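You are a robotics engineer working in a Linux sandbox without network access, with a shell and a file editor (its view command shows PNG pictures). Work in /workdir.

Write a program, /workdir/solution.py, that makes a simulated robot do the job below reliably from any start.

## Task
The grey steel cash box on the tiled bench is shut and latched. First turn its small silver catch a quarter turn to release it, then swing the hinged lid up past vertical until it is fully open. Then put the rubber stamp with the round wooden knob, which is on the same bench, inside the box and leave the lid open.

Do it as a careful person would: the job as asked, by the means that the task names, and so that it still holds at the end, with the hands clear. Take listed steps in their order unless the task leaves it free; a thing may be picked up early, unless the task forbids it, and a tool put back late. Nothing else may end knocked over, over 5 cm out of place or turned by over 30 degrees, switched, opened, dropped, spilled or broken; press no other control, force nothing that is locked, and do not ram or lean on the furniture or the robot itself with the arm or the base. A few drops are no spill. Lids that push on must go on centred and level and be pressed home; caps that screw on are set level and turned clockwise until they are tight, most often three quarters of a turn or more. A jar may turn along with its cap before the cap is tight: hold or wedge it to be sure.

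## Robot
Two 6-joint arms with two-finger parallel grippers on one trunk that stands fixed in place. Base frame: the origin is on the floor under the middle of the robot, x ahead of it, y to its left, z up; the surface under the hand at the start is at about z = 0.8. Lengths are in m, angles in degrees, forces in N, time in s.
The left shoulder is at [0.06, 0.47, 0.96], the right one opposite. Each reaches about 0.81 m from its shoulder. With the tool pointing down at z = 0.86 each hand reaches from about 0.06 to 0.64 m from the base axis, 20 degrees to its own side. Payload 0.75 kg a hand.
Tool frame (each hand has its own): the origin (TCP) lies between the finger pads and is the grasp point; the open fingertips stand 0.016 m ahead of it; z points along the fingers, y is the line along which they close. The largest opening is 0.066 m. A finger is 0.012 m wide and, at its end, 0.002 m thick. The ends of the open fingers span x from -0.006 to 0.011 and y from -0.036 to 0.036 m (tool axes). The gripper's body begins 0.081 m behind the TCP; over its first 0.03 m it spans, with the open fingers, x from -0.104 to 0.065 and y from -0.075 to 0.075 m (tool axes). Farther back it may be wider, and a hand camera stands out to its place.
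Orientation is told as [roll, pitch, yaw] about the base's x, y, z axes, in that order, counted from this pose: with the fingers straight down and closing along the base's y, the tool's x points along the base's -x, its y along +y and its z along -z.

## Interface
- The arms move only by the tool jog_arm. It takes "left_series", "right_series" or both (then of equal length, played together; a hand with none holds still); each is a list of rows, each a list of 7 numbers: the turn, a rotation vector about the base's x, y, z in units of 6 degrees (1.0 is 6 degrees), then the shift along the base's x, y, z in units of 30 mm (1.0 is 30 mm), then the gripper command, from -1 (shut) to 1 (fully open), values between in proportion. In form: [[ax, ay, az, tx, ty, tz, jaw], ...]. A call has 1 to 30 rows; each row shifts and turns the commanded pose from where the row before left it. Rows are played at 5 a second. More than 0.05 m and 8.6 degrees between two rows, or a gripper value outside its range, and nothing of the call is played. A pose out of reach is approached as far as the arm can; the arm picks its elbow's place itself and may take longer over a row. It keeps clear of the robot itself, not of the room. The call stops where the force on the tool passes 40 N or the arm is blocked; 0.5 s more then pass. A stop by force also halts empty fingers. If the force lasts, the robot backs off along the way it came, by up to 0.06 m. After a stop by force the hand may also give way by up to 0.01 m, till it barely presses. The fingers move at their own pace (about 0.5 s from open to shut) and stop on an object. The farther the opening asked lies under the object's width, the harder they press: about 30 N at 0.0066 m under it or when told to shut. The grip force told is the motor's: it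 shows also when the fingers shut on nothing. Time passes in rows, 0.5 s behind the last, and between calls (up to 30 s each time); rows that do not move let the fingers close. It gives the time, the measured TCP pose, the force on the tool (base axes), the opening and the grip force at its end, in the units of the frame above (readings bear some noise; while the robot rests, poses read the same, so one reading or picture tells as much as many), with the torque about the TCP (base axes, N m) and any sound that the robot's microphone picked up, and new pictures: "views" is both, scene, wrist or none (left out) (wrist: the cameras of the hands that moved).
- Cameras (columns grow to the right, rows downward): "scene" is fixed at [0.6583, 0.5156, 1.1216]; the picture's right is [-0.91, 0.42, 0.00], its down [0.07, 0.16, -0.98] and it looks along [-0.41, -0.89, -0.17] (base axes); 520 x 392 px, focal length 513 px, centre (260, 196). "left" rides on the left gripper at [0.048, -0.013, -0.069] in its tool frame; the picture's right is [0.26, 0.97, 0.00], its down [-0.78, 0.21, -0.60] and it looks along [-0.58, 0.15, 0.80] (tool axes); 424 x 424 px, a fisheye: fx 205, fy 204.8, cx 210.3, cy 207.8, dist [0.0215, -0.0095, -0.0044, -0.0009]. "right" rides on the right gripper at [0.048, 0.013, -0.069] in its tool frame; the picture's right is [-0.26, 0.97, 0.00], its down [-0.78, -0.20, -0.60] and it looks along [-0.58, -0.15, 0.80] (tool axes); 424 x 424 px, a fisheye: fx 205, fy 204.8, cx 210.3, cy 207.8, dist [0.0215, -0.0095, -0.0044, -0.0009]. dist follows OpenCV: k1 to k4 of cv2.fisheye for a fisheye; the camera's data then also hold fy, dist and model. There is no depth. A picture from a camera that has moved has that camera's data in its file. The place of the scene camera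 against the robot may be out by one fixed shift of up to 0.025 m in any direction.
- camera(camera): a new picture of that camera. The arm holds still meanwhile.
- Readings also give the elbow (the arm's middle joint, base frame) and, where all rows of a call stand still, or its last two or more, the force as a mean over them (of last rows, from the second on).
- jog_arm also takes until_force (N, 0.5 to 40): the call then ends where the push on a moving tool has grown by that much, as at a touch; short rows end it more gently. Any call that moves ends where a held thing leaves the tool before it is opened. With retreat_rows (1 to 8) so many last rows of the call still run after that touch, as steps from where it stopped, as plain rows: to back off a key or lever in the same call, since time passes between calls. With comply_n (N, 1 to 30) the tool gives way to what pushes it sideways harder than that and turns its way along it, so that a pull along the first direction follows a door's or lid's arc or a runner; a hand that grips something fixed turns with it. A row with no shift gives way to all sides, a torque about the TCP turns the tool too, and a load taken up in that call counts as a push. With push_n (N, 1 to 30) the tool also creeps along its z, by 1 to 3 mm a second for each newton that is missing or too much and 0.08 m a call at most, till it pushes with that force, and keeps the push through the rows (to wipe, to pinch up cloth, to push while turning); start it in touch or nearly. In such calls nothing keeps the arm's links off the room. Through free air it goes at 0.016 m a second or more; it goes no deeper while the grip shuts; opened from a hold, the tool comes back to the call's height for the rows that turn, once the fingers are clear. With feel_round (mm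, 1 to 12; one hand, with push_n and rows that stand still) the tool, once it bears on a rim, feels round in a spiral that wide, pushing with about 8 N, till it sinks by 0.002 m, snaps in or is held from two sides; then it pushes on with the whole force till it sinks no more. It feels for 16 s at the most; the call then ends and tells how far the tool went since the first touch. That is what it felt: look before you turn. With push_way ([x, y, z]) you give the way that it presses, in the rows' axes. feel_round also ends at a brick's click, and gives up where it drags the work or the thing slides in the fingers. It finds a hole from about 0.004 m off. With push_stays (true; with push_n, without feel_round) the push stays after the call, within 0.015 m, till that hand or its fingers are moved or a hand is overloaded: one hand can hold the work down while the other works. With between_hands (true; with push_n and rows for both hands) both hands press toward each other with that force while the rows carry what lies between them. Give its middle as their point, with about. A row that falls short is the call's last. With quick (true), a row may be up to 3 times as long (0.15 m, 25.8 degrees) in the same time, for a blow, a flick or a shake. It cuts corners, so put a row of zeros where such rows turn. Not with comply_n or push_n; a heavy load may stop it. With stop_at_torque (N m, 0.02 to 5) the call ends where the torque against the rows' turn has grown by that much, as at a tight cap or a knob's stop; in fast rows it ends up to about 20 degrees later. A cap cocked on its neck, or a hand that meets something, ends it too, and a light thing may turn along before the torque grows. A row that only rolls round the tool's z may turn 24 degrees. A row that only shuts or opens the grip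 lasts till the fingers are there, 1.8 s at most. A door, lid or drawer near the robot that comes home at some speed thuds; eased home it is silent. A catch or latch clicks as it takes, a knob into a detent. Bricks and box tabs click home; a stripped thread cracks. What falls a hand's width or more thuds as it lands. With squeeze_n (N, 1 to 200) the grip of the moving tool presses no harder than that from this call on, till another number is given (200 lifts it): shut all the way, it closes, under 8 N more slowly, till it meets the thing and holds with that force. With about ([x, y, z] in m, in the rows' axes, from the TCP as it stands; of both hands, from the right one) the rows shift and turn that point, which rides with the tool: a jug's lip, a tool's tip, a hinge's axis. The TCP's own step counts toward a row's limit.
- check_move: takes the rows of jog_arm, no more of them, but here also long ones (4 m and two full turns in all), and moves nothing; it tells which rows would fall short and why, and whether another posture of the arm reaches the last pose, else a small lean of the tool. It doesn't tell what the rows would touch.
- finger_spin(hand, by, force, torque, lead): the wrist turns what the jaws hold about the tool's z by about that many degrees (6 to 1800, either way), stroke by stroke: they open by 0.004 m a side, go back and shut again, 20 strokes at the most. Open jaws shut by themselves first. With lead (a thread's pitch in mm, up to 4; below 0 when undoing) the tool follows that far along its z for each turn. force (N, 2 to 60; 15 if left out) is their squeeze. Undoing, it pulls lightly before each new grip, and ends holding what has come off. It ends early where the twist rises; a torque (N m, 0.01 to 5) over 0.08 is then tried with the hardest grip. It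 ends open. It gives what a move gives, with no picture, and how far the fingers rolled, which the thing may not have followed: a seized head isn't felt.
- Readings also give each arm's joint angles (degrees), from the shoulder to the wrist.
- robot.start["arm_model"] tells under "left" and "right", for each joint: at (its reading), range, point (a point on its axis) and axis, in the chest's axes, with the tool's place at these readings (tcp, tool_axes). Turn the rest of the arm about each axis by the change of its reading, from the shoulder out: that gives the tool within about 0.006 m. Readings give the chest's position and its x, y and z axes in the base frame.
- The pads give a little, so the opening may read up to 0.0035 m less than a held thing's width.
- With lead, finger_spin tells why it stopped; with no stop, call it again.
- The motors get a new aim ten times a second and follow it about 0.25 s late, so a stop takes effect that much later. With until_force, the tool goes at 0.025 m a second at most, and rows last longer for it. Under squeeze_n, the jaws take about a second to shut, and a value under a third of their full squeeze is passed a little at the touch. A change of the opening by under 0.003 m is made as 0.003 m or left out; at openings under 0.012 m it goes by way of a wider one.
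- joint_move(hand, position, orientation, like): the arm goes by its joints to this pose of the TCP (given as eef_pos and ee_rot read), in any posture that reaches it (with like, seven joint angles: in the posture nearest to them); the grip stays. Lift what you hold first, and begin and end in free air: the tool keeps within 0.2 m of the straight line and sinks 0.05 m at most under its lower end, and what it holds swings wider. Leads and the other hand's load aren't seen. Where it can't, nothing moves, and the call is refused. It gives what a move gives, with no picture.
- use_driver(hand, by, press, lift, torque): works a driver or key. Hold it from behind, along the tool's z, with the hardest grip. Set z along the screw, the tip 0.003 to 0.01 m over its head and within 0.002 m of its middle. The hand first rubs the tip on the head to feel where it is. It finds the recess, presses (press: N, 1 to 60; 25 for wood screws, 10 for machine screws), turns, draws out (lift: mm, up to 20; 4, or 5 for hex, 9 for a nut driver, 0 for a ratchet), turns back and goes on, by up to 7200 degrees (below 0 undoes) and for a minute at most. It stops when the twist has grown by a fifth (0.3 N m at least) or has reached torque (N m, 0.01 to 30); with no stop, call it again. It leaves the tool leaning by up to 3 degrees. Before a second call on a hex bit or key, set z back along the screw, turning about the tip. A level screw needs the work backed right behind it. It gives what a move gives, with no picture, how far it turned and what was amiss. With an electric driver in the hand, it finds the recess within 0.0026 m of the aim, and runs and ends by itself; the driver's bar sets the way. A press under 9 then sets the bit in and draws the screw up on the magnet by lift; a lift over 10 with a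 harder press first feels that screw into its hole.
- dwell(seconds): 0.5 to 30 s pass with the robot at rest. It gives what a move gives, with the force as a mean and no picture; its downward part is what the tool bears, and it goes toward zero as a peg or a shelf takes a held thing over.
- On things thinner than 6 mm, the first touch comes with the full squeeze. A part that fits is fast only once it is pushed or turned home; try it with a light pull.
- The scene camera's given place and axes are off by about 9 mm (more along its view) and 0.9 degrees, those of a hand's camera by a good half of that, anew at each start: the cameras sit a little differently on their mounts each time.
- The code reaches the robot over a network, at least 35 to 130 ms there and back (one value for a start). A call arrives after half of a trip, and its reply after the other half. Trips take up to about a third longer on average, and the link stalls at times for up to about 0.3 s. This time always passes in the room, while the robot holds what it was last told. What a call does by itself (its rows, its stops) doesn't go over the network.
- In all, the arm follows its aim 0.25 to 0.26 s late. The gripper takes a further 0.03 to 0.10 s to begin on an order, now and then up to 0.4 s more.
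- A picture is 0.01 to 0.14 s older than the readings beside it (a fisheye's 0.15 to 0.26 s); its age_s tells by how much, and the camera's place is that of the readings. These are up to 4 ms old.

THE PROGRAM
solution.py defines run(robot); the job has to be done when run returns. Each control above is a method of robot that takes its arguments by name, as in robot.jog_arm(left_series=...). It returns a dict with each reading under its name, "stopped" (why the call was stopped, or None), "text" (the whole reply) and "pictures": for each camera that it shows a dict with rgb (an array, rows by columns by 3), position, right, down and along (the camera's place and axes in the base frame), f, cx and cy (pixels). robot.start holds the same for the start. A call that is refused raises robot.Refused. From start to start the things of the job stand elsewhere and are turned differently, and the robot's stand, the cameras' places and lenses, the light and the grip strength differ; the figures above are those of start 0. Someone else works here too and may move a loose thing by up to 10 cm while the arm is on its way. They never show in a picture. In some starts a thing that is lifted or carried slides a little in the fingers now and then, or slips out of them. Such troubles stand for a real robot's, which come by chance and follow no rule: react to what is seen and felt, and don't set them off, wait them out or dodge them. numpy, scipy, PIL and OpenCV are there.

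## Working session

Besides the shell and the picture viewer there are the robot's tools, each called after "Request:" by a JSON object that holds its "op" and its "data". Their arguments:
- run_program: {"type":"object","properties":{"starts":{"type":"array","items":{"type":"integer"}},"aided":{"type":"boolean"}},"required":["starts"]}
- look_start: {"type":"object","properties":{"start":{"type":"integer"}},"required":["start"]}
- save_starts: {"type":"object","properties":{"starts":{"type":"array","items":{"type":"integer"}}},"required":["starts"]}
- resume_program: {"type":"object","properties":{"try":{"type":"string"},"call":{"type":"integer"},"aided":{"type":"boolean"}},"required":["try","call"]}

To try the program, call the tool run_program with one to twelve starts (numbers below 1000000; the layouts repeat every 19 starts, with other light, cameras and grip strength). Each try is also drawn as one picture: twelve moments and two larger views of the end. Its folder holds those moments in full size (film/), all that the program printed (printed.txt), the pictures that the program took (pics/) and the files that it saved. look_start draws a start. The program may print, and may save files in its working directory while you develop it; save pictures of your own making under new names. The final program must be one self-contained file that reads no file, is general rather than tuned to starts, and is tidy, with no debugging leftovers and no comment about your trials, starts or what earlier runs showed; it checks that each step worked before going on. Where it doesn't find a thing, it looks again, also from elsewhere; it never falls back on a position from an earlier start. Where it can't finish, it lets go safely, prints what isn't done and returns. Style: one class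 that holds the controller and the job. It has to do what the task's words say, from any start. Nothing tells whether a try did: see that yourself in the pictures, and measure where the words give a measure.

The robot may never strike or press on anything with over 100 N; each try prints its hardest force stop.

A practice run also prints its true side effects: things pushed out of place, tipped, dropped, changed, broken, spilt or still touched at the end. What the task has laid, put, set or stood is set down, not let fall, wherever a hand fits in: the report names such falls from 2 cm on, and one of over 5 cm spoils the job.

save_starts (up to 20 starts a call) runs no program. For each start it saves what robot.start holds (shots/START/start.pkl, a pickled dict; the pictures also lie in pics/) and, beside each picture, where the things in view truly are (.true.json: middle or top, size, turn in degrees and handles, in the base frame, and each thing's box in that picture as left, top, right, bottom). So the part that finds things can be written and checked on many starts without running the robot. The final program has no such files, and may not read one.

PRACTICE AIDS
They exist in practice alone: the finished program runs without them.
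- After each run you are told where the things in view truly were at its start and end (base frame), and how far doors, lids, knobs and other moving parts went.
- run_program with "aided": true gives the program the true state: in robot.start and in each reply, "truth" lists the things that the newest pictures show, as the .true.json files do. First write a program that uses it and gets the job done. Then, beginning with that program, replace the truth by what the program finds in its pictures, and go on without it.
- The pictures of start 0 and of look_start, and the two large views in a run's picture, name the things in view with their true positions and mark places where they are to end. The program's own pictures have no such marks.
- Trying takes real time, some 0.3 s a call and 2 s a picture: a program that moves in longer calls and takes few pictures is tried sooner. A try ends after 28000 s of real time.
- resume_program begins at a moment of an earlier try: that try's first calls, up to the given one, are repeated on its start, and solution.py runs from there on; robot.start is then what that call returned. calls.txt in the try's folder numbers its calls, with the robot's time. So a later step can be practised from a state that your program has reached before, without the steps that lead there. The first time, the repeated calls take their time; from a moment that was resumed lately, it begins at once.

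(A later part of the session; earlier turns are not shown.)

```bash
cd /workdir; cat src/c_move.py src/d_plan.py
```

```text
    # ---------------------------------------------------------------- moving

    def jog(self, hand, rows, views="none", **options):
        """Play rows with the hand's present opening; tells whether they all ran."""
        jaw = float(2 * self.gap[hand] / MAX_GAP - 1)
        for first in range(0, len(rows), 30):
            series = [[*map(float, row), jaw] for row in rows[first:first + 30]]
            self.now = self.robot.jog_arm(**{hand + "_series": series}, views=views, **options)
            if self.now["stopped"]:
                self.lag[hand] = np.zeros(6)
                return False
        return True

    def follow(self, hand, postures, step=0.03, gain=1.0):
        """Go through these postures, aiming each joint past its goal by the lag that friction gives it."""
        start = aim = self.joints(hand)
        lag, rows = self.lag[hand], []
        last = forward(hand, aim + lag)[2:]
        for posture in postures:
            change = wrap(posture - aim)
            moving = abs(change) > 0.06
            lag = np.where(moving, lag + gain * (np.sign(change) * DEAD_BAND - lag), lag)
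            aim = np.where(moving, posture, aim)
            pose = forward(hand, aim + lag)[2:]
            rows += rows_between(last, pose, step)
            last = pose
        if not self.jog(hand, rows + [STILL]):
            return False
        end = self.joints(hand)
        arrived = wrap(end - start) * np.sign(lag) > 0.1
        self.lag[hand] = np.where(arrived, np.sign(lag) * DEAD_BAND, wrap(aim + lag - end).clip(-DEAD_BAND, DEAD_BAND))
        return True

    def line(self, hand, tcp, axes, step=0.015, gain=1.0):
        """Move the tool straight to a pose."""
        here, turned = self.pose(hand)
        rotation = turn_between(turned, axes)
        count = int(np.ceil(max(np.linalg.norm(tcp - here) / step, np.linalg.norm(rotation) / 0.1, 1)))
        postures = [self.joints_for(hand, here + (tcp - here) * t, turn(rotation * t) @ turned)
                    for t in np.arange(1, count + 1) / count]
        return self.follow(hand, postures, gain=gain)

    def settle(self, hand, tcp, axes, tolerance=0.0015, tries=5):
        """Move straight to a pose and correct what is left; gives the remaining distance."""
        for attempt in range(tries):
            ran = self.line(hand, tcp, axes, gain=0.75 if attempt else 1.0)
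            off = np.linalg.norm(self.pose(hand)[0] - tcp)
            if off < tolerance or not ran:
                break
        return off

    def withdraw(self, hand, distance):
        """Draw the tool back along its fingers."""
        tcp, axes = self.pose(hand)
        self.settle(hand, tcp - distance * axes[:, 2], axes, 0.008, 3)

    def set_gap(self, hand, gap):
        """Open or shut the fingers and wait for them; gives the opening reached."""
        self.gap[hand] = gap
        self.jog(hand, [STILL] * 4)
        return self.now[hand + "_finger_gap"]

    def look(self, hand, calibrate=False):
        self.jog(hand, [STILL], views="wrist")
        return self.read_picture(hand, calibrate)

    # ---------------------------------------------------------------- planning

    def arm_spheres(self, hand, joints, gap, with_tips=True):
        """Centres and radii of spheres that fill the forearm, the gripper and what it holds."""
        elbow, wrist, *pose = forward(hand, joints)
        tcp, axes = self.corrected(hand, *pose)
        local = np.concatenate([hand_spheres(round(gap, 3), with_tips), self.load[hand]])
        return (np.concatenate([np.linspace(elbow, wrist, 8), tcp + local[:, :3] @ axes.T]),
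                np.concatenate([[0.04] * 8, local[:, 3]]))

    def obstacles(self, hand, lid=None, with_stamp=True, other_parked=False):
        """All that this arm must keep off, as cuboids and as the other arm's spheres."""
        cuboids = [block(*limits) for limits in FIXED_BLOCKS]
        if self.box_known:
            lid = self.lid if lid is None else lid
            parts = box_blocks(lid, self.catch)
            if lid:
                del parts["body"]
                for axis, side in product((0, 1), (0, 1)):
                    limits = np.array([[-BOX_X, -BOX_Y, 0], [BOX_X, BOX_Y, RIM]])
                    limits[1 - side, axis] = limits[side, axis] + WALL * (1 - 2 * side)
                    parts[axis, side] = block(*limits)
            origin, axes = self.box_frame()
            cuboids += [(origin + axes @ middle, axes @ turned, half) for middle, turned, half in parts.values()]
        else:
            cuboids.append(block([*WORK_LOW, BENCH], [*WORK_HIGH, BENCH + 0.09]))
        if self.stamp is not None and with_stamp:
            cuboids.append(block([-0.034, -0.02, 0], [0.034, 0.02, 0.08], self.stamp.axes, self.stamp.origin))
        other = self.other(hand)
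        middles, axes, halves = map(np.array, zip(*cuboids))
        return SimpleNamespace(middles=middles, axes=axes, halves=halves, arm=self.arm_spheres(
            other, PARKED[other] if other_parked else self.joints(other), MAX_GAP))

    @staticmethod
    def other(hand):
        return "right" if hand == "left" else "left"

    def clearance(self, hand, joints, scene, gap, with_tips=True):
        """The least distance between the arm in this posture and the obstacles."""
        centres, radii = self.arm_spheres(hand, joints, gap, with_tips)
        beyond = abs((centres - scene.middles[:, None]) @ scene.axes) - scene.halves[:, None]
        to_blocks = np.linalg.norm(beyond.clip(0), axis=2) + beyond.max(2).clip(None, 0) - radii
        to_arm = cdist(centres, scene.arm[0]) - radii[:, None] - scene.arm[1] - 0.015
        over_flat_things = (centres[:, 2] - radii)[radii > 0.0185][:31] - BENCH - 0.014
        return min(to_blocks.min(), to_arm.min(), over_flat_things.min())

    def cost(self, hand, poses, scene, gap, with_tips=True):
        """What speaks against these poses: awkward postures and little room; infinite if one won't do."""
        postures = [self.joints_for(hand, *pose) for pose in poses]
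        awkward = max(map(strain, postures))
        if awkward == np.inf or any(abs(a - b).max() > 150 for a, b in zip(postures, postures[1:])):
            return np.inf
        room = min(self.clearance(hand, joints, scene, gap, with_tips) for joints in postures)
        return awkward + 1000 * max(0, 0.022 - room) if room > 0.006 else np.inf

    def detour(self, hand, pose):
        """A small cost for being far from a pose, so that a plan is kept while it is good."""
        return 0.03 * abs(self.joints_for(hand, *pose) - self.joints(hand)).max()

    @staticmethod
    def cheapest(options, cost_of):
        """The best of (base cost, option) pairs, where cost_of(option) adds to the base; None if none will do."""
        best, least = None, np.inf
        for base, option in sorted(options, key=lambda pair: pair[0]):
            if base >= least:
                break
            total = base + cost_of(option)
            if total < least:
                best, least = option, total
        return best, least

    def route(self, hand, goal, margin):
        """Postures that lead to a goal and keep off the obstacles, or None."""
        start, scene, gap = self.joints(hand), self.obstacles(hand), self.gap[hand]
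        ends = [(forward(hand, q)[2], self.clearance(hand, q, scene, gap)) for q in (start, goal)]

        def between(a, b):
            return np.linspace(a, b, int(np.ceil((abs(b - a) / [2, 2, 3, 5, 5, 7]).max())) + 2)[1:]

        def free(a, b):
            for joints in self.random.permutation(between(a, b)):
                tcp = forward(hand, joints)[2]
                need = min(margin, *[room - 0.003 + 0.25 * np.linalg.norm(tcp - end) for end, room in ends])
                if self.clearance(hand, joints, scene, gap) < need:
                    return False
            return True

        def length(*stops):
            return sum(np.linalg.norm((b - a) * [1, 1, 0.7, 0.4, 0.4, 0.15]) for a, b in zip(stops, stops[1:]))

        if free(start, goal):
            return between(start, goal)
        spread = np.array([20, 25, 25, 25, 25, 15]) * self.random.uniform(0.2, 1.6, (400, 1))
        vias = start + (goal - start) * self.random.uniform(0, 1, (400, 1)) + self.random.normal(0, spread)
        vias = sorted(vias.clip(JOINT_LOW + 2, JOINT_HIGH - 2), key=lambda via: length(start, via, goal))
        leaving, arriving = [], []
        for via in vias:
            leaves, arrives = free(start, via), free(via, goal)
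            ways = [[via]] if leaves and arrives else (
                [[via, b] for b in arriving[:6]] * leaves + [[a, via] for a in leaving[:6]] * arrives)
            for way in ways:
                if len(way) == 1 or free(*way):
                    stops = [start, *way, goal]
                    return np.concatenate([between(a, b) for a, b in zip(stops, stops[1:])])
            leaving += [via] * leaves
            arriving += [via] * arrives
        return None

    def travel(self, hand, goal):
        """Bring the arm to a posture through free air; tells whether it got there."""
        for margin in (0.03, 0.022, 0.015):
            if abs(self.joints(hand) - goal).max() < 2.5:
                break
            postures = self.route(hand, goal, margin)
            if postures is not None and not self.follow(hand, postures):
                return False
        return abs(self.joints(hand) - goal).max() < 4

    def park(self, hand):
        return self.travel(hand, PARKED[hand])

    def look_at(self, hand, target, distance, lean=25, swing=0, calibrate=False):
        """Take a picture of a place from about this distance and side; None if the arm can't."""
        scene, options = self.obstacles(hand, other_parked=True), []
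        for scale, tilt, aside in product((1, 0.85, 0.7, 1.2), range(0, 61, 10), range(-60, 61, 15)):
            heading = bearing(target - SHOULDER[hand]) + aside
            axes = tool_axes(leaning(heading, tilt), rz(heading) @ Y)
            tcp = target - axes @ (scale * distance * unit(np.array([-0.08, 0, 1])) + self.mounting(hand)[0])
            options.append((0.5 * abs(tilt - lean) + 0.4 * abs(aside - swing) + 50 * abs(scale - 1), (tcp, axes)))
        pose, _ = self.cheapest(options, lambda pose: self.cost(hand, [pose], scene, MAX_GAP))
        if pose is None:
            return None
        self.park(self.other(hand))
        self.travel(hand, self.joints_for(hand, *pose))
        return self.look(hand, calibrate)

    # ---------------------------------------------------------------- poses for the three steps

    def catch_pose(self, plan, angle, back=0.0):
        """The fingers astride the catch's wing, with the catch at this angle."""
        along = self.box_frame()[1] @ rz(angle) @ X
        axes = tool_axes(plan.aim, plan.flip * np.cross(plan.aim, along))
        wing = self.on_box(PIVOT + 0.079 * Z) - 0.002 * along
        return wing + (0.004 - back) * plan.aim - axes @ TIPS, axes

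    def plan_catch(self):
        """Choose the hand and its lean for turning the catch."""
        pivot, across = self.on_box(PIVOT), self.box_frame()[1] @ rz(self.catch) @ Y
        scenes, options = {hand: self.obstacles(hand, other_parked=True) for hand in SIDE}, []
        for hand, lean, aside, flip in product(SIDE, range(0, 56, 4), range(-45, 46, 15), (1, -1)):
            aim = leaning(bearing(pivot - SHOULDER[hand]) + aside, lean)
            plan = SimpleNamespace(hand=hand, aim=aim, flip=flip)
            pose = self.catch_pose(plan, self.catch, 0.05)
            options.append((lean + 25 * abs(aim @ across) + self.detour(hand, pose), plan))

        def cost_of(plan):
            poses = [self.catch_pose(plan, angle, back) for angle, back in (
                (self.catch, 0.045), (self.catch, 0), (50, 0), (100, 0), (100, 0.04))]
            return self.cost(plan.hand, poses, scenes[plan.hand], CATCH_GAP, with_tips=False)

        return self.cheapest(options, cost_of)[0]

    def fork_pose(self, plan, lid, back=0.0):
        """The open fingers round the tab, the lower one under it, with the lid at this angle.

        A pitch is the fingers' slope seen along the hinge, a skew their angle toward the hinge's line.
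        """
        pitch, skew = plan.first + (plan.last - plan.first) * np.clip(lid / LID_OPEN, 0, 1)
        origin, box = self.box_frame()
        ahead, upward = ry(-pitch) @ -X, ry(-pitch) @ Z
        aim = box @ (ahead * cos(skew) + Y * sin(skew))
        axes = tool_axes(aim, plan.flip * box @ upward)
        depth = np.interp(lid, [10, 25], [0.0135 / cos(pitch), 0.028]) - 0.004 * abs(sin(skew))
        tip = HINGE + ry(-lid) @ X * (TAB_X - HINGE[0]) - depth * ry(-max(pitch, lid)) @ X
        return origin + box @ (tip + upward * FORK_GAP / 2) - axes @ TIPS - back * aim, axes

    def plan_lid(self):
        """Choose the hand and how it leans at the start and the end of the lid's swing."""
        options = []
        for hand, flip in product(SIDE, (1, -1)):
            scenes = {lid: self.obstacles(hand, lid, other_parked=True) for lid in (0, 20, 40, 60, 80, LID_OPEN)}

            def rated(lid, pitches, ideal, weight):
                found = []
                for lean in map(np.array, product(pitches, range(-60, 61, 10))):
                    plan = SimpleNamespace(first=lean, last=lean, flip=flip)
                    poses = [self.fork_pose(plan, lid or FORK_BELOW, back) for back in (0, 0.045)]
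                    found.append((weight * abs(lean[0] - ideal) + 0.008 * lean[1] ** 2
                                  + self.detour(hand, poses[1]) * (lid == 0)
                                  + self.cost(hand, poses, scenes[lid], FORK_GAP, with_tips=False), lean))
                return [pair for pair in sorted(found, key=lambda pair: pair[0])[:10] if pair[0] < np.inf]

            for (cost_0, first), (cost_1, last) in product(rated(0, range(25, 51, 5), 36, 1.0),
                                                           rated(LID_OPEN, range(25, 76, 10), 55, 0.5)):
                plan = SimpleNamespace(hand=hand, flip=flip, first=first, last=last, scenes=scenes)
                options.append((cost_0 + cost_1 + 0.05 * abs(first - last).sum(), plan))

        def cost_of(plan):
            return max(self.cost(plan.hand, [self.fork_pose(plan, a) for a in (lid - 1, lid)],
                                 plan.scenes[lid], FORK_GAP, with_tips=False) for lid in (20, 40, 60, 80)) / 2

        return self.cheapest(options, cost_of)[0]

    def pick_pose(self, plan, back=0.0):
        """The open fingers either side of the stamp's knob."""
        knob = self.stamp.origin + self.stamp.axes @ KNOB
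        knob[2] = max(knob[2], BENCH + 0.021)
        return knob - plan.axes @ [0.001, 0, back], plan.axes

    def held_stamp(self, tcp, axes):
        """The stamp's origin and axes in the frame of a tool that grips it at this pose."""
        return (self.stamp.origin - tcp) @ axes, axes.T @ self.stamp.axes

    def place_pose(self, plan, above=0.0):
        """The tool's pose that rests the held stamp on the floor of the box."""
        points = (plan.held[0] + STAMP_POINTS @ plan.held[1].T) @ plan.axes.T
        middle = (points.min(0) + points.max(0)) / 2
        return self.on_box(plan.spot + (WALL + above) * Z) - [middle[0], middle[1], points[:, 2].min()], plan.axes

    def plan_place(self, hand, axes, held):
        """Choose where and how turned the stamp is set down, as it was held or stood upright."""
        scene, options = self.obstacles(hand, with_stamp=False, other_parked=True), []
        up = axes @ held[1][:, 2]
        righted = turn(unit(np.cross(up, Z)) * np.arccos(np.clip(up[2], -1, 1))) @ axes
        for base, yaw, x, y in product([righted] + [axes] * bool(up[2] < 0.9), range(0, 360, 15),
                                       (0.005, -0.018, 0.024), (0, -0.025, 0.025, -0.048, 0.048)):
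            plan = SimpleNamespace(axes=rz(yaw) @ base, held=held, spot=np.array([x, y, 0]))
            options.append((200 * np.hypot(x - 0.005, y) + 30 * (1 + base[2, 2]), plan))

        def cost_of(plan):
            tcp, turned = self.place_pose(plan)
            poses = [(tcp + shift, turned) for shift in (0 * Z, 0.045 * Z, PLACE_ABOVE * Z, -0.06 * turned[:, 2])]
            return self.cost(hand, poses, scene, RELEASE_GAP)

        return self.cheapest(options, cost_of)

    def plan_pick(self):
        """Choose the hand and the grip on the knob so that the stamp can then be set down in the box."""
        options, places = [], {}
        scenes = {hand: self.obstacles(hand, with_stamp=False, other_parked=True) for hand in SIDE}
        for hand, lean, flip in product(SIDE, range(0, 61, 10), (1, -1)):
            if self.stamp.upright:
                headings = bearing(self.stamp.origin - SHOULDER[hand]) + np.arange(-90, 91, 15)
            else:
                headings = bearing(self.stamp.axes[:, 2]) + np.array([0, 180])
            for heading in headings:
                plan = SimpleNamespace(hand=hand, axes=tool_axes(leaning(heading, lean), flip * rz(heading) @ Y),
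                                       kind=(hand, lean, flip, self.stamp.upright or heading))
                options.append((0.4 * lean + 4 * (flip < 0) + self.detour(hand, self.pick_pose(plan, 0.05)), plan))

        def cost_of(plan):
            tcp, axes = self.pick_pose(plan)
            poses = [self.pick_pose(plan, 0.06), (tcp, axes), (tcp + 0.05 * Z, axes)]
            cost = self.cost(plan.hand, poses, scenes[plan.hand], MAX_GAP, with_tips=self.stamp.upright)
            if cost < np.inf and plan.kind not in places:
                places[plan.kind] = self.plan_place(plan.hand, axes, self.held_stamp(tcp, axes))[1]
            return cost + places.get(plan.kind, 0)

        return self.cheapest(options, cost_of)[0]
```

```bash
cd /workdir; cat dev/tv.py dev/t5.py dev/t2.py; cat dev/e7.py; cat dev/mont.py
```

```text
import sys,glob,pickle,time,types; sys.path.insert(0,'/workdir/dev')
import numpy as np, cv2
from mont import mont
from base import boxframe,things
from truth import truth,start
src=''.join(open(f).read() for f in sorted(glob.glob('/workdir/src/[a-y]_*.py')))
S=types.ModuleType('S'); exec(compile(src,'/workdir/solution.py','exec'),S.__dict__)
def job(r): return S.CashBoxJob(types.SimpleNamespace(start=r))
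def overlay(J,v,scale=1.5,box=True,rgb=None):
    im=cv2.resize((np.clip(v.colour*200,0,255)).astype(np.uint8),None,fx=scale,fy=scale,interpolation=cv2.INTER_CUBIC)
    def pts(uv,c):
        for u in (uv+.5)*scale-.5: cv2.circle(im,tuple(np.round(u*16).astype(int).clip(-1e5,1e5).astype(int).tolist()),12,c,-1,cv2.LINE_AA,4)
    if box and J.box_known:
        x=J.state[np.r_[0:3,S.SLOT[v.hand]]]; parts=S.box_blocks(J.lid,J.catch)
        pts(S.project(v.lens,J.box_edges(v,x,parts,[n for n in parts if n!='bracket'])(x)[0]),(255,0,0))
    if J.stamp is not None:
        for hl in S.STAMP_HULLS: cv2.polylines(im,[cv2.convexHull(((J.pixels_of(v,J.stamp.origin+hl@J.stamp.axes.T)+.5)*scale).astype(np.int32))],True,(0,0,255),1)
    m=cv2.resize(v.hidden_from_box.astype(np.uint8),im.shape[1::-1],interpolation=cv2.INTER_NEAREST); cv2.drawContours(im,cv2.findContours(m,cv2.RETR_LIST,cv2.CHAIN_APPROX_NONE)[0],-1,(0,255,0),1)
    return im
from tv import *
def setq(J,h,q):
    p,R=S.forward(h,q)[2:]; J.now=dict(J.now); J.now[h+'_eef_pos']=p; J.now[h+'_ee_rot']=S.Rotation.from_matrix(R@np.diag([-1,1,-1.])).as_euler('xyz',degrees=True)
rng=np.random.default_rng(int(sys.argv[1])); mv=float(sys.argv[2])
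for s in range(19):
    J=job(start(s)); T=truth(s); o,B,yaw=boxframe(T); a=rng.uniform(0,6.3); o[:2]+=mv*np.array([np.cos(a),np.sin(a)]); J.state[:3]=o[0],o[1],np.radians(yaw); J.box_known=True
    st=T['rubber stamp']; org,ax=J.stamp_frame(*st['centre'][:2],st['yaw'],0); J.stamp=types.SimpleNamespace(origin=org,axes=ax,upright=True)
    for h in S.SIDE: setq(J,h,S.PARKED[h])
    t=time.time(); out=[s,o[:2].round(2),round(yaw%360)]
    p=J.plan_catch(); out+=['C']+([p.hand[0],round(np.degrees(np.arccos(-p.aim[2]))),J.joints_for(p.hand,*J.catch_pose(p,0))[2:].round()] if p else [None]); J.catch=90; t1=time.time()
    p=J.plan_lid(); out+=['L']+([p.hand[0],p.flip,p.first,p.last,J.joints_for(p.hand,*J.fork_pose(p,0))[2:].round(),J.joints_for(p.hand,*J.fork_pose(p,100))[2:].round()] if p else [None]); J.lid=100; t2=time.time()
    p=J.plan_pick(); out+=['S']
    if p:
        tcp,axes=J.pick_pose(p); pl,c=J.plan_place(p.hand,axes,J.held_stamp(tcp,axes)); out+=[p.hand[0],p.kind[1:3],pl.spot[:2],round(c),J.joints_for(p.hand,*J.place_pose(pl))[2:].round()]
        t3=time.time(); setq(J,p.hand,J.joints_for(p.hand,tcp+[0,0,.05],axes)); J.stamp=None; J.load[p.hand]=np.c_[pl.held[0]+S.STAMP_SPHERES[:,:3]@pl.held[1].T,S.STAMP_SPHERES[:,3]]; J.gap[p.hand]=0.034
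        r=J.route(p.hand,J.joints_for(p.hand,*J.place_pose(pl,S.PLACE_ABOVE)),0.03); out+=['route',None if r is None else len(r),round(time.time()-t3,1)]
    else: out+=[None]
    print(*out,np.round([t1-t,t2-t1,time.time()-t2],1),flush=True)
from tv import *
P,E=pickle.load(open('/workdir/dev/fingercal.pkl','rb'))
ims=[]
for f in sorted(glob.glob('/workdir/runs/00[34]_start*/log.pkl')):
    s=int(f.split('start')[1].split('/')[0]); L=pickle.load(open(f,'rb')); J=job(L[0]); T=truth(s)
    for h in S.SIDE:
        J.read_picture(h,True); e=J.mount[h][0]-E[(s,h)]; pass
    for r in L[1:]:
        for h in r['pictures']:
            if h=='scene' or h+'_ee_rot' not in r: continue
            J.now=r; T.update(things(r)); o,B,yaw=boxframe(T); v=J.read_picture(h,r.get('tag')=='survey'); t=time.time(); J.stamp=None
            ok=J.see_box(v); t2=time.time(); st=J.see_stamp(v); x=J.state[np.r_[0:3,S.SLOT[h]]]
            print(s,h[0],r.get('tag'),'box',ok and (((J.state[:2]-o[:2])*1000).round(),round(S.wrap(np.degrees(J.state[2])-yaw)),np.round(J.support(v,x,['body','tab']),2),round(J.front_evidence(v,x),2),(x[3:6]*1000).round(),np.degrees(x[6:]).round()),'stamp',st and (((J.stamp.origin-T['rubber stamp']['centre'])[:2]*1000).round(),J.stamp.upright,round(J.stamp.score,2)),np.round(t2-t,1))
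            if s in(1,5) and r.get('tag')!='park': ims.append(overlay(J,v,1.1))
mont(ims[0:9:2][:4]+ims[9::2][:4],'/workdir/pics/a.png',4,1)
def run(robot):
    D=D3(robot); h='left'
    D.raw(h,[[0,0,0.5,0,0,0]]*2,'more',views='wrist',push_n=8)
    D.jaw[h]=-0.5; D.raw(h,[[0]*6]*3,'open',views='wrist')
    p,R=pose(D.r,h); D.line(h,p+[0,0,0.06],R,tag='up',views='wrist')
    o,B,yaw=boxframe(things(D.r))
    hinge=np.array([-0.0767,0,0.063])
    R=ori(yaw-180,0,0)
    def lp(th,k=0.3):
        g=o+B@(hinge+Ry(-th)@[0.0865+0.0767,-0.006,0.002]); Rt=B@Ry(-k*th)@B.T@R
        return g-0.009*Rt[:,2]-0.002*Rt[:,0],Rt
    p,R=lp(0)
    D.settle(h,p+[0,0,0.04],R,tag="over",jaw=0.8); D.look(h,True)
    D.settle(h,p,R,tag='down'); D.look(h,True)
    D.jaw[h]=-1; D.raw(h,[[0]*6]*6,'close',views='wrist',squeeze_n=200)
    for th in (2,4,7,10,15,20,30,40,50,60,70,80,90,95,100):
        D.line(h,*lp(th,0.0),tag=f'lid{th}',views='wrist',step=0.01)
        T=things(D.r)
        if th>=15 and T.get("cash box lid",{"now":9})["now"]<3: break
    D.look(h,True)
    D.jaw[h]=1; D.raw(h,[[0]*6]*4,'open',views='wrist')
    p,R=pose(D.r,h); D.line(h,p+[0,0,0.04],R,tag='up',views='both')
    D.save()
import sys
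from PIL import Image
def mont(files,out,cols=3,scale=1.0):
    ims=[f if isinstance(f,Image.Image) else (Image.open(f) if isinstance(f,str) else Image.fromarray(f)) for f in files]
    ims=[i.resize((int(i.size[0]*scale),int(i.size[1]*scale)),Image.BICUBIC) for i in ims]
    w=max(i.size[0] for i in ims);h=max(i.size[1] for i in ims)
    M=Image.new('RGB',(w*cols,h*((len(ims)+cols-1)//cols)))
    for k,i in enumerate(ims): M.paste(i,((k%cols)*w,(k//cols)*h))
    M.save(out)
if __name__=='__main__':
    mont(sys.argv[4:],sys.argv[1],int(sys.argv[2]),float(sys.argv[3]))
```

```bash
cd /workdir; cat dev/base.py dev/dev3.py; ls runs/011_start10 | head -30; cat runs/011_start10/printed.txt | head -60
```

```text
import numpy as np, pickle, os, time
from scipy.spatial.transform import Rotation as Rot
R0=np.diag([-1.,1.,-1.])
rad=np.radians
def rv(v): return Rot.from_rotvec(v).as_matrix()
def Rz(d): return rv([0,0,rad(d)])
def Ry(d): return rv([0,rad(d),0])
def Rx(d): return rv([rad(d),0,0])
def ori(head,tilt,spin):
    """tool leaning by tilt, pointing toward head; spin = yaw relative to head"""
    return Rz(head)@Ry(-tilt)@Rz(spin)@R0
def pose(r,h):
    return np.array(r[h+'_eef_pos']), Rot.from_euler('xyz',r[h+'_ee_rot'],degrees=True).as_matrix()@R0
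def rows_between(p0,Ra,p1,Rb,jaw,step=0.03,turn=6.0,nmin=1):
    w=np.degrees(Rot.from_matrix(Rb@Ra.T).as_rotvec()); d=p1-p0
    n=int(max(nmin,np.ceil(np.linalg.norm(d)/step),np.ceil(np.linalg.norm(w)/turn)))
    return [list(w/n/6)+list(d/n/0.03)+[jaw] for _ in range(n)]
def things(r): 
    return {x['name']:x for x in r['truth']}
SH={'left':np.array([0.06,0.47,0.96]),'right':np.array([0.06,-0.47,0.96])}
def ik(h,p,R):
    w=p-0.1997*R[:,2]-SH[h]; head=np.arctan2(w[1],w[0]); r=np.hypot(w[0],w[1]); d=np.linalg.norm(w)
    L1,L2=0.3059,0.3
    g=np.arccos(np.clip((d*d-L1*L1-L2*L2)/(2*L1*L2),-1,1))
    a=np.arctan2(r,w[2])-np.arctan2(L2*np.sin(g),L1+L2*np.cos(g))
    F=rv([0,0,head])@rv([0,a+g,0]); M=F.T@R
    q6=np.arccos(np.clip(M[2,2],-1,1)); q5=np.arctan2(M[1,2],M[0,2]); q7=np.arctan2(M[2,1],-M[2,0])
    return d,np.degrees([head,a,g,q5,q6,q7])+[0,-11.3,11.3,0,0,0]
def fk(h,q):
    head,a,e,q5,q6,q7=rad(q); a=a+rad(11.3); g=e-rad(11.3)
    F=rv([0,0,head])@rv([0,a+g,0]); R=F@rv([0,0,q5])@rv([0,q6,0])@rv([0,0,q7])
    return SH[h]+rv([0,0,head])@rv([0,a,0])@[0,0,0.3059]+F@[0,0,0.3]+0.1997*R[:,2],R
def radial(h,p):
    d=p-SH[h]; return np.degrees(np.arctan2(d[1],d[0]))
class Dev:
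    def __init__(s,robot):
        s.robot=robot; s.r=robot.start; s.log=[s.r]
        s.cmd={h:pose(s.r,h) for h in SH}; s.jaw={h:1 for h in SH}
    def path(s,h,poses,jaw=None,views='none',step=0.03,turn=6.0,tag='',hold=0,quiet=False,**k):
        if jaw is not None: s.jaw[h]=jaw
        rows=[]; p,R=s.cmd[h]
        for p1,R1 in poses:
            rows+=rows_between(p,R,np.array(p1),R1,s.jaw[h],step,turn); p,R=np.array(p1),R1
        rows+=[[0]*6+[s.jaw[h]]]*hold
        while rows:
            part,rows=rows[:30],rows[30:]
            s.r=r=s.robot.jog_arm(**{h+'_series':part},views='none' if rows else views,**k)
            if r['stopped']: break
        pm,Rm=pose(r,h)
        s.cmd[h]=(p,R) if not r['stopped'] else (pm,Rm)
        r['cmd']=(p,R); r['tag']=tag; r['hand']=h; s.log.append(r)
        T=things(r) if 'truth' in r else {}
        if not quiet: print(tag,h,'err',((pm-p)*1000).round(1),np.degrees(Rot.from_matrix(Rm@R.T).as_rotvec()).round(1),'t',r['time_s'],r['stopped'] or '','F',r[h+'_contact_force'],'T',r[h+'_ft_torque'],'gap',r[h+'_finger_gap'],r[h+'_grip_force'],'q4',r[h+'_joint angles'][3],[l for l in r['text'].split('\n') if not l.startswith(('left_','right_','time_s','chest','left joints','right joints'))] or '')
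        return r
    def go(s,h,p,R,**k): return s.path(h,[(p,R)],**k)
    def save(s): pickle.dump(s.log,open('log.pkl','wb'))
def boxframe(T):
    a=np.array(T['cash box lid']['pivot']); k=np.array(T['cash box catch']['pivot'])
    yaw=np.degrees(np.arctan2(*(k-a)[[1,0]]))-np.degrees(np.arctan2(0.064,0.1599))
    B=Rz(yaw); o=(a-B@[-0.0767,0,0]+k-B@[0.0832,0.064,0])/2; o[2]=0.8
    return o,B,yaw
W=np.array([0.15,1.3,0.45,0.25,0.35,0.3])
OUT=open('out.txt','w')
def say(*a): print(*a,file=OUT,flush=True)
def wrap(a): return (a+180)%360-180
def extra(r): return [l for l in r['text'].split('\n') if not l.startswith(('left_','right_','time_s','chest','left joints','right joints'))] or ''
class D3:
    def __init__(s,robot):
        s.robot=robot; s.r=robot.start; s.log=[s.r]; s.lag={h:np.zeros(6) for h in SH}; s.jaw={h:s.r[h+'_finger_gap']/0.033-1 if s.r[h+'_grip_force']<3 else -1 for h in SH}
        s.jaw={h:float(np.clip(j,-1,1)) for h,j in s.jaw.items()}
    def q(s,h): return ik(h,*pose(s.r,h))[1]
    def rep(s,h,tag,p=None,R=None):
        r=s.r; pm,Rm=pose(r,h); T=things(r) if 'truth' in r else {}; r['tag']=tag; r['hand']=h; s.log.append(r)
        e=('err',((pm-p)*1000).round(1),np.degrees(Rot.from_matrix(Rm@R.T).as_rotvec()).round(1),'qe',wrap(s.q(h)-ik(h,p,R)[1]).round(2)) if p is not None else (pm,r[h+'_ee_rot'])
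        b=T.get('cash box',{})
        say(r['time_s'],tag,*e,r['stopped'] or '','F',r[h+'_contact_force'],r[h+'_ft_torque'],'gap',r[h+'_finger_gap'],r[h+'_grip_force'],[T[n]['now'] for n in('cash box catch','cash box lid') if n in T],b.get('centre'),b.get('yaw'),b.get('tilt'),extra(r))
    def raw(s,h,rows,tag='',views='none',**k):
        s.r=s.robot.jog_arm(**{h+'_series':[list(map(float,x))+[s.jaw[h]] for x in rows]},views=views,**k); s.rep(h,tag); return s.r
    def follow(s,h,poses,tag='',jaw=None,step=0.02,turn=6,hold=0,views='none',gain=1.0,**k):
        if jaw is not None: s.jaw[h]=jaw
        q0=s.q(h); prev=q0; lag=s.lag[h]; c=fk(h,q0+lag); rows=[]
        for p,R in poses:
            q=ik(h,np.array(p),R)[1]; d=wrap(q-prev); mv=abs(d)>0.06
            lag=np.where(mv,lag+gain*(np.sign(d)*W-lag),lag); prev=np.where(mv,q,prev); n=fk(h,prev+lag); rows+=rows_between(*c,*n,s.jaw[h],step,turn); c=n
        rows+=[[0]*6+[s.jaw[h]]]*hold
        while rows:
            part,rows=rows[:30],rows[30:]
            s.r=s.robot.jog_arm(**{h+'_series':part},views='none' if rows else views,**k)
            if s.r['stopped']: break
        q1=s.q(h); left=wrap(prev+lag-q1); moved=wrap(q1-q0)
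        s.lag[h]=np.where((abs(moved)>0.1)&(moved*lag>0),np.sign(lag)*W,np.clip(left,-W,W))
        s.rep(h,tag,p,R); return s.r
    def line(s,h,p,R,**k):
        p0,Ra=pose(s.r,h); w=Rot.from_matrix(R@Ra.T).as_rotvec(); n=int(max(1,np.ceil(np.linalg.norm(p-p0)/0.03),np.ceil(np.linalg.norm(w)/0.1)))
        return s.follow(h,[(p0+(p-p0)*t,rv(w*t)@Ra) for t in np.arange(1,n+1)/n],**k)
    def settle(s,h,p,R,tol=0.0012,n=5,tag='',**k):
        for i in range(n):
            s.line(h,p,R,tag=tag+str(i),hold=1,gain=0.75 if i else 1,**k)
            if np.linalg.norm(pose(s.r,h)[0]-p)<tol: break
    def look(s,h,both=False): return s.raw(h,[[0]*6],'look',views='both' if both else 'wrist')
    def save(s): pickle.dump(s.log,open('log.pkl','wb'))
calls.txt
film
film.png
log.pkl
out.txt
pics
printed.txt
solution.py
```

View /workdir/start0/pics/000_scene.png

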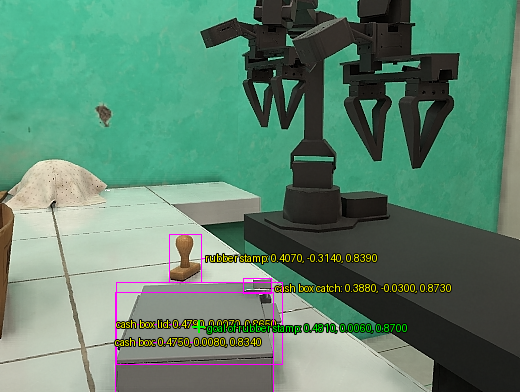

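```bash
cd /workdir; cat dev/e6.py; cut -c1-260 runs/010_start10/out.txt | tail -32; cut -c1-260 runs/011_start10/out.txt | head -12; cat shots/0/pics/*scene*.true.json 2>/dev/null | head -120 | tr -d ' \n' | cut -c1-2500; ls shots/0 shots/0/*
```

```text
def run(robot):
    D=Dev2(robot); h='left'; D.jaw[h]=-1
    def rep(a):
        T=things(D.r); r=D.r
        print('turn',a,r[h+'_eef_pos'],r[h+'_ee_rot'][2],r[h+'_contact_force'][2],r[h+'_ft_torque'][2],r[h+'_finger_gap'],r[h+'_grip_force'],T['cash box catch']['now'],T['cash box']['centre'],T['cash box']['yaw'],[l for l in r['text'].split('\n') if not l.startswith(('left','right','time_s','chest'))])
    D.r=robot.jog_arm(left_series=[[0]*6+[-1]]*10,squeeze_n=200,push_n=15,views='wrist'); rep(0)
    for a in range(10):
        D.r=robot.jog_arm(left_series=[[0,0,0.5,0,0,0,-1]]*3,push_n=15,views='wrist'); rep(a)
36.9 more [0.3929 0.1024 0.8879] [0.7, -4.0, 13.4]  F [-9.4, 18.2, 15.6] [-0.45, -0.02, -0.57] gap 0.0037 33.6 [90.0, -0.0] [0.461, 0.031, 0.834] 100.0 0 
38.5 open [0.391  0.1013 0.8835] [1.0, -3.7, 15.1]  F [-4.1, 8.4, 14.6] [0.01, 0.14, -0.06] gap 0.016 0.0 [90.0, -0.0] [0.462, 0.03, 0.834] 100.0 0 
40.4 up err [ -6.5  -2.  -20.2] [ 1.2  2.1 -0.2] qe [-0.4   1.93  0.66 -0.83 -0.33 -0.04]  F [-1.6, 1.9, -8.0] [-0.31, -0.3, -0.04] gap 0.0168 0.1 [90.0, -0.0] [0.462, 0.03, 0.834] 100.0 0 
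44.8 over0 err [-2.2 -0.9 -4.1] [ 0.1  2.8 -0. ] qe [ 0.44  1.75 -2.31 -1.79  2.68  0.65]  F [-18.7, 15.9, -3.7] [-0.22, -0.39, 0.0] gap 0.0658 0.1 [90.0, -0.0] [0.462, 0.03, 0.834] 100.0 0 
45.8 over1 err [ 1.6 -0.6 -2.7] [ 0.3  0.2 -0. ] qe [ 0.06  0.8  -0.92  0.02  0.47  0.08]  F [21.6, -17.7, 2.1] [0.22, 0.44, -0.01] gap 0.0658 0.2 [90.0, -0.0] [0.462, 0.03, 0.834] 100.0 0 
46.8 over2 err [ 0.5 -0.4 -0.1] [ 0.1 -0.3  0.3] qe [-0.09  0.    0.01  0.24 -0.19 -0.4 ]  F [20.3, -17.8, 1.2] [0.21, 0.43, 0.04] gap 0.0658 0.0 [90.0, -0.0] [0.462, 0.03, 0.834] 100.0 0 
47.6 look [0.448 0.107 0.914] [0.4, 0.1, -79.6]  F [19.2, -18.2, 1.0] [0.21, 0.41, 0.04] gap 0.0658 0.1 [90.0, -0.0] [0.462, 0.03, 0.834] 100.0 0 
49.3 down0 err [-0.5 -2.5 15.2] [-1.9 -0.8 -0.4] qe [ 0.07 -2.05  0.75 -0.84 -0.59  0.69]  F [11.1, -11.3, 24.0] [0.49, 0.94, -0.11] gap 0.0658 0.4 [81.4, -0.0] [0.462, 0.03, 0.834] 100.0 0 
50.3 down1 err [-0.  -3.9 15.1] [-1.1 -0.8 -0. ] qe [-0.22 -1.28 -0.62 -0.24  0.59 -0.15]  F [-16.7, 14.9, 22.7] [-0.38, 0.56, -0.12] gap 0.066 0.9 [78.1, -0.0] [0.462, 0.03, 0.834] 100.0 0 
51.5 down2 err [-0.2 -5.  15.3] [-1.3 -0.9 -0.4] qe [-0.3  -1.33 -0.58 -0.29  0.37  0.18] stopped in row 2 (left hand): the force on the tool passed its limit at 40 N (the readings are from after the stop); the commanded pose is now the measured one F [1.5, -2
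52.6 down3 err [-0.1 -4.6 15.3] [-1.4 -0.8  0.2] qe [-0.19 -1.35 -0.55 -0.5   0.39 -0.26]  F [2.5, -4.4, 12.1] [-0.1, 0.44, -0.03] gap 0.066 0.5 [76.4, -0.0] [0.462, 0.03, 0.834] 100.0 0 ['stops so far: 1, the hardest at 40 N']
53.6 down4 err [ 0.1 -4.6 15.1] [-1.4 -0.9  0.1] qe [-0.2  -1.35 -0.5  -0.42  0.29 -0.19]  F [3.2, -6.8, 23.5] [0.2, 1.11, 0.07] gap 0.066 1.3 [76.3, -0.0] [0.462, 0.03, 0.834] 100.0 0 ['stops so far: 1, the hardest at 40 N']
54.4 look [0.4478 0.103  0.8891] [0.6, -1.5, -79.8]  F [2.5, -7.2, 24.1] [0.23, 1.1, 0.04] gap 0.066 0.9 [76.3, -0.0] [0.462, 0.03, 0.834] 100.0 0 ['stops so far: 1, the hardest at 40 N']
56.7 close [0.4422 0.1008 0.8832] [0.1, -0.7, -80.6]  F [-9.4, 2.3, 16.3] [0.04, 0.06, 0.02] gap 0.0 26.2 [76.0, -0.0] [0.473, 0.029, 0.834] 97.0 0 ['stops so far: 1, the hardest at 40 N']
57.5 lid2 err [-1.8 -4.   3.6] [-0.7 -0.2 -0.5] qe [-0.32 -0.35 -0.07 -0.35 -0.2   0.28]  F [-17.6, 6.2, 12.7] [-0.16, -0.02, -0.01] gap 0.0 25.5 [76.0, -0.0] [0.476, 0.031, 0.834] 96.0 0 ['stops so far: 1, the hardest at 40 N']
58.4 lid4 err [-1.7 -3.8 -2.1] [-0.3  0.1  0.1] qe [-0.3   0.32 -0.18 -0.35 -0.27 -0.3 ]  F [-12.9, 0.0, 11.9] [-0.37, -0.03, -0.06] gap 0.0 26.1 [76.0, -0.0] [0.476, 0.031, 0.834] 96.0 0 ['stops so far: 1, the hardest at 40 N']
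59.8 lid7 err [ 9.6 17.7 -9.6] [2.  0.1 1.3] qe [ 1.57  0.53  0.94  1.47 -0.04 -0.01]  F [19.8, -18.1, -0.6] [0.26, 0.33, 0.05] gap 0.0 25.3 [76.0, -0.0] [0.48, 0.04, 0.834] 94.0 0 ['stops so far: 1, the hardest at 40 N']
61.2 lid10 err [-0.1 -1.  -3.3] [0.  0.3 0.1] qe [-0.02  0.51 -0.29 -0.18  0.03 -0.07]  F [-2.1, 4.0, -8.2] [-0.22, -0.42, -0.05] gap 0.0 25.4 [76.0, -0.0] [0.48, 0.04, 0.834] 94.0 0 ['stops so far: 1, the hardest at 40 N']
62.2 lid15 err [ 0.1 -0.  -0.4] [0.4 0.3 0.1] qe [-0.02  0.44 -0.71  0.08  0.72 -0.11]  F [-0.8, 2.5, -9.5] [-0.38, -0.22, -0.02] gap 0.0 25.3 [76.0, -0.0] [0.48, 0.04, 0.834] 94.0 0 ['stops so far: 1, the hardest at 40 N']
63.1 look [0.4491 0.1016 0.9171] [-0.1, 0.3, -79.8]  F [-1.8, 2.0, -7.9] [-0.43, -0.25, -0.03] gap 0.0 26.1 [76.0, -0.0] [0.48, 0.04, 0.834] 94.0 0 ['stops so far: 1, the hardest at 40 N']
64.9 open [0.4493 0.1012 0.9181] [-0.1, 0.2, -79.8]  F [8.2, -7.4, -3.9] [0.2, 0.18, -0.01] gap 0.0656 0.0 [76.0, -0.0] [0.48, 0.04, 0.834] 94.0 0 ['stops so far: 1, the hardest at 40 N']
66.3 up err [ 0.1 -0.1 -3. ] [ 0.  -0.1 -0. ] qe [-0.03 -0.03  0.62  0.08 -0.65 -0.03]  F [-0.2, 1.6, -8.4] [-0.26, -0.32, -0.02] gap 0.0656 0.2 [76.0, -0.0] [0.48, 0.04, 0.834] 94.0 0 ['stops so far: 1, the hardest at 40 N']
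36.9 more [0.3929 0.1024 0.8879] [0.7, -4.0, 13.4]  F [-9.4, 18.2, 15.6] [-0.45, -0.02, -0.57] gap 0.0037 33.6 [90.0, -0.0] [0.461, 0.031, 0.834] 100.0 0 
38.5 open [0.391  0.1013 0.8835] [1.0, -3.7, 15.1]  F [-4.1, 8.4, 14.6] [0.01, 0.14, -0.06] gap 0.016 0.0 [90.0, -0.0] [0.462, 0.03, 0.834] 100.0 0 
40.4 up err [ -6.4  -1.9 -20.5] [1.5 2.2 0.1] qe [-0.43  2.16  0.35 -0.71  0.05 -0.39]  F [-1.4, 1.4, -8.3] [-0.26, -0.38, -0.04] gap 0.0168 0.1 [90.0, -0.0] [0.462, 0.03, 0.834] 100.0 0 
44.8 over0 err [-1.9 -0.5 -4.4] [ 0.1  3.3 -0.2] qe [ 0.6   2.15 -2.98 -2.09  3.36  1.01]  F [-19.4, 16.2, -3.8] [-0.23, -0.37, 0.01] gap 0.0598 0.1 [90.0, -0.0] [0.462, 0.03, 0.834] 100.0 0 
45.8 over1 err [ 1.3 -0.9 -3.1] [ 0.2 -0.2  0.1] qe [-0.08  0.53 -0.35  0.28 -0.14 -0.2 ]  F [21.9, -17.8, 2.0] [0.2, 0.42, 0.01] gap 0.0598 0.2 [90.0, -0.0] [0.462, 0.03, 0.834] 100.0 0 
46.8 over2 err [-0.  -0.5  0.2] [-0.1 -0.   0.1] qe [-0.02 -0.   -0.03 -0.06 -0.04 -0.09]  F [18.7, -17.2, -0.8] [-0.17, -0.32, 0.06] gap 0.0598 0.0 [90.0, -0.0] [0.462, 0.03, 0.834] 100.0 0 
47.7 look [0.4533 0.1086 0.914 ] [-0.1, 0.0, -79.8]  F [17.8, -17.5, 0.0] [-0.09, -0.26, -0.01] gap 0.0598 0.0 [90.0, -0.0] [0.462, 0.03, 0.834] 100.0 0 
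49.5 down0 err [-1.7  2.  -3.4] [-0.1  0.1 -0.3] qe [ 0.09 -0.42  1.45 -0.15 -1.04  0.45]  F [2.6, -5.0, 6.7] [0.26, 0.38, 0.04] gap 0.0597 0.1 [90.0, -0.0] [0.462, 0.03, 0.834] 100.0 0 
50.5 down1 err [-0.9  0.5 -1.4] [0.4 0.6 0.2] qe [ 0.01  0.41 -0.47 -0.1   0.76 -0.15]  F [-19.1, 16.9, -1.4] [-0.31, -0.29, 0.0] gap 0.0598 0.8 [90.0, -0.0] [0.462, 0.03, 0.834] 100.0 0 
51.5 down2 err [-0.1 -0.5 -1.8] [ 0.2 -0.1 -0.3] qe [-0.12  0.23 -0.08  0.21 -0.06  0.15]  F [13.3, -13.4, -1.1] [0.22, 0.4, 0.07] gap 0.06 1.0 [90.0, 0.0] [0.462, 0.03, 0.834] 100.0 0 
52.6 down3 err [-0.2  0.1 -1.2] [0.1 0.1 0.3] qe [ 0.    0.12  0.01 -0.02  0.01 -0.27]  F [18.5, -18.4, -2.6] [0.18, 0.1, -0.06] gap 0.0598 0.2 [90.0, -0.0] [0.462, 0.03, 0.834] 100.0 0 
53.7 down4 err [-0.6  1.6 -1. ] [0.2 0.3 0.2] qe [ 0.11  0.03  0.14 -0.06  0.25 -0.06]  F [3.0, -3.2, -5.4] [0.01, 0.04, 0.03] gap 0.0598 0.0 [90.0, -0.0] [0.462, 0.03, 0.834] 100.0 0 
{"time_s":0.0,"things":[{"name":"cashboxcatch","centre":[0.388,-0.03,0.873],"moves":"turns","axis":[0.0,0.0,1.0],"pivot":[0.381,-0.028,0.869],"now":-0.0,"shut_open":[0.0,90.0],"box":[243,278,271,293]},{"name":"cashboxlid","centre":[0.479,0.007,0.865],"moves":"turns","axis":[0.32,0.95,0.0],"pivot":[0.553,-0.018,0.863],"now":-0.0,"shut_open":[0.0,100.0],"box":[116,282,282,364]},{"name":"rubberstamp","centre":[0.407,-0.314,0.839],"size":[0.062,0.032,0.078],"yaw":43.0,"tilt":0,"foot_top_z":[0.8,0.878],"handles":[[0.407,-0.314,0.861]],"box":[169,234,201,282]},{"name":"cashbox","centre":[0.475,0.008,0.834],"size":[0.169,0.2,0.067],"yaw":161.0,"tilt":0,"foot_top_z":[0.8,0.867],"box":[115,292,273,392]},{"name":"inkpad","centre":[0.46,0.25,0.808],"size":[0.11,0.144,0.016],"yaw":-90.0,"tilt":0,"foot_top_z":[0.8,0.816]}]}
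shots/0/start.pkl

shots/0:
pics
start.pkl

shots/0/pics:
000_left.json
000_left.png
000_left.true.json
000_right.json
000_right.png
000_right.true.json
000_scene.json
000_scene.png
000_scene.true.json
```

```bash
cd /workdir; cat dev/truth.py; python dev/t5.py 1 0.1 2>&1 | cut -c1-250
```

```text
import json,glob,pickle,numpy as np
def truth(s):
    T={}
    for f in glob.glob(f'/workdir/shots/{s}/pics/*.true.json'):
        for t in json.load(open(f))['things']: T[t['name']]=t
    return T
def start(s): return pickle.load(open(f'/workdir/shots/{s}/start.pkl','rb'))
0 [ 0.38 -0.  ] 162 C r 0 [78.  0. 71. 81.] L l 1 [40 10] [45 10] [112.  86.  31. -32.] [56. 22. 48. 49.] S r (10, 1) [0.005 0.   ] 3 [65. -0. 64.  2.] route 31 0.1 [0.1 0.3 0.4]
1 [ 0.47 -0.09] 89 C r 8 [ 52.   2.  75. -37.] L None S r (10, 1) [0.005 0.   ] 8 [61. -8. 69. 52.] route 45 0.2 [0.1 0.2 0.9]
2 [0.53 0.11] 218 C r 28 [52.  0. 52. 10.] L l 1 [35 10] [55 20] [ 61.  58.  76. -24.] [51. 28. 64. 17.] S None [0.2 0.3 1.1]
3 [0.62 0.04] 183 C r 28 [ 50. -10.  55.  48.] L None S l (40, 1) [ 0.024 -0.025] 29 [ 55.  26.  40. -42.] route 13 0.0 [0.2 0.2 1.8]
4 [0.4  0.17] 258 C l 0 [56.  0. 81. 57.] L l 1 [40 20] [55  0] [ 63.  45.  97. -51.] [ 77.  31. 101. -28.] S r (50, 1) [ 0.024 -0.025] 33 [ 60.  33.  23. -42.] route 25 0.0 [0.1 0.3 1.3]
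5 [0.38 0.16] 266 C l 0 [55.  0. 81. 48.] L l 1 [40 30] [55  0] [ 61.  48.  98. -57.] [ 78.  27. 106. -38.] S r (40, 1) [ 0.024 -0.025] 25 [ 58.  13.  33. -19.] route 25 0.1 [0.1 0.3 1.3]
6 [0.57 0.02] 173 C r 16 [53. -5. 66. 58.] L None S r (40, 1) [0.005 0.048] 29 [ 57.  31.  42. -50.] route 13 0.0 [0.2 0.2 1.4]
7 [ 0.29 -0.02] 248 C r 0 [ 94.   0.  65. -14.] L r 1 [ 35 -20] [55  0] [134. 107.  41. -39.] [63.  4. 54. 84.] S r (0, 1) [0.005 0.   ] 0 [ 78.   0.  68. 130.] route 23 0.0 [0.1 0.3 0.1]
8 [ 0.25 -0.01] 256 C r 0 [ 95.   0.  65. -17.] L r 1 [ 35 -20] [55  0] [133. 101.  43. -37.] [66.  6. 53. 80.] S r (0, 1) [0.005 0.   ] 0 [ 80.   0.  67. 129.] route 30 0.1 [0.1 0.3 0.1]
9 [0.63 0.08] 177 C l 28 [ 46.  10.  57. -49.] L None S None [0.2 0.2 1.1]
10 [ 0.46 -0.07] 100 C l 8 [57. -2. 72. 27.] L r 1 [ 50 -50] [ 55 -30] [  51.  -63.   78. -122.] [  73.  -45.   82. -141.] S r (20, 1) [0.005 0.   ] 4 [ 67. -17.  59.  56.] route 29 0.1 [0.1 0.3 1. ]
11 [0.4  0.02] 219 C r 0 [71.  0. 74. 11.] L r -1 [35 10] [ 35 -10] [111. -94.  35.  26.] [ 57.  -3.  30. -80.] S r (20, 1) [0.005 0.   ] 3 [67.  1. 52. -3.] route 25 0.0 [0.1 0.3 0.4]
12 [0.35 0.06] 173 C r 0 [67.  0. 76. 73.] L l 1 [45 20] [55  0] [126.  91.  29. -49.] [62. 28. 67. 35.] S r (20, 1) [0.005 0.   ] 6 [63.  3. 54. -9.] route 33 0.1 [0.1 0.3 0.6]
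13 [ 0.44 -0.08] 250 C r 0 [ 71.   0.  74. -34.] L r 1 [ 35 -10] [55 10] [117.  86.  45. -30.] [49.  3. 58. 72.] S r (10, 1) [0.005 0.   ] 1 [74. -2. 60.  8.] route 17 0.0 [0.1 0.3 0.1]
14 [0.42 0.16] 94 C l 0 [109.   0.  60.  48.] L l -1 [35  0] [55  0] [119. -74.  56.  40.] [ 71. -28.  63. -35.] S l (40, 1) [0.005 0.   ] 17 [105. -54.  47. 104.] route 32 0.2 [0.1 0.3 2.3]
15 [ 0.26 -0.05] 114 C l 0 [ 79.   0.  71. -11.] L l -1 [35 20] [45 10] [ 127. -120.   32.   39.] [ 57. -16.  45. -78.] S r (0, 1) [0.005 0.   ] 0 [85.  0. 65. -6.] route 29 0.1 [0.1 0.3 0.2]
16 [0.49 0.17] 220 C l 4 [51.  0. 79. 95.] L l 1 [35  0] [55 10] [ 74.  54.  84. -30.] [67. 32. 69. 12.] S l (50, 1) [0.005 0.   ] 31 [  83.   56.   68. -115.] route 23 0.0 [0.1 0.3 1.7]
17 [0.46 0.12] 155 C l 0 [ 81.   0.  70. -26.] L l 1 [ 35 -10] [55 10] [126. 101.  38. -37.] [53. -3. 56. 82.] S r (40, 1) [0.005 0.048] 21 [64.  5. 30. -7.] route 20 0.0 [0.1 0.3 1.3]
18 [0.53 0.18] 190 C l 0 [ 56.   0.  81. -51.] L l 1 [35  0] [55 20] [108.  77.  49. -31.] [58.  2. 50. 61.] S None [0.1 0.3 1.1]
```

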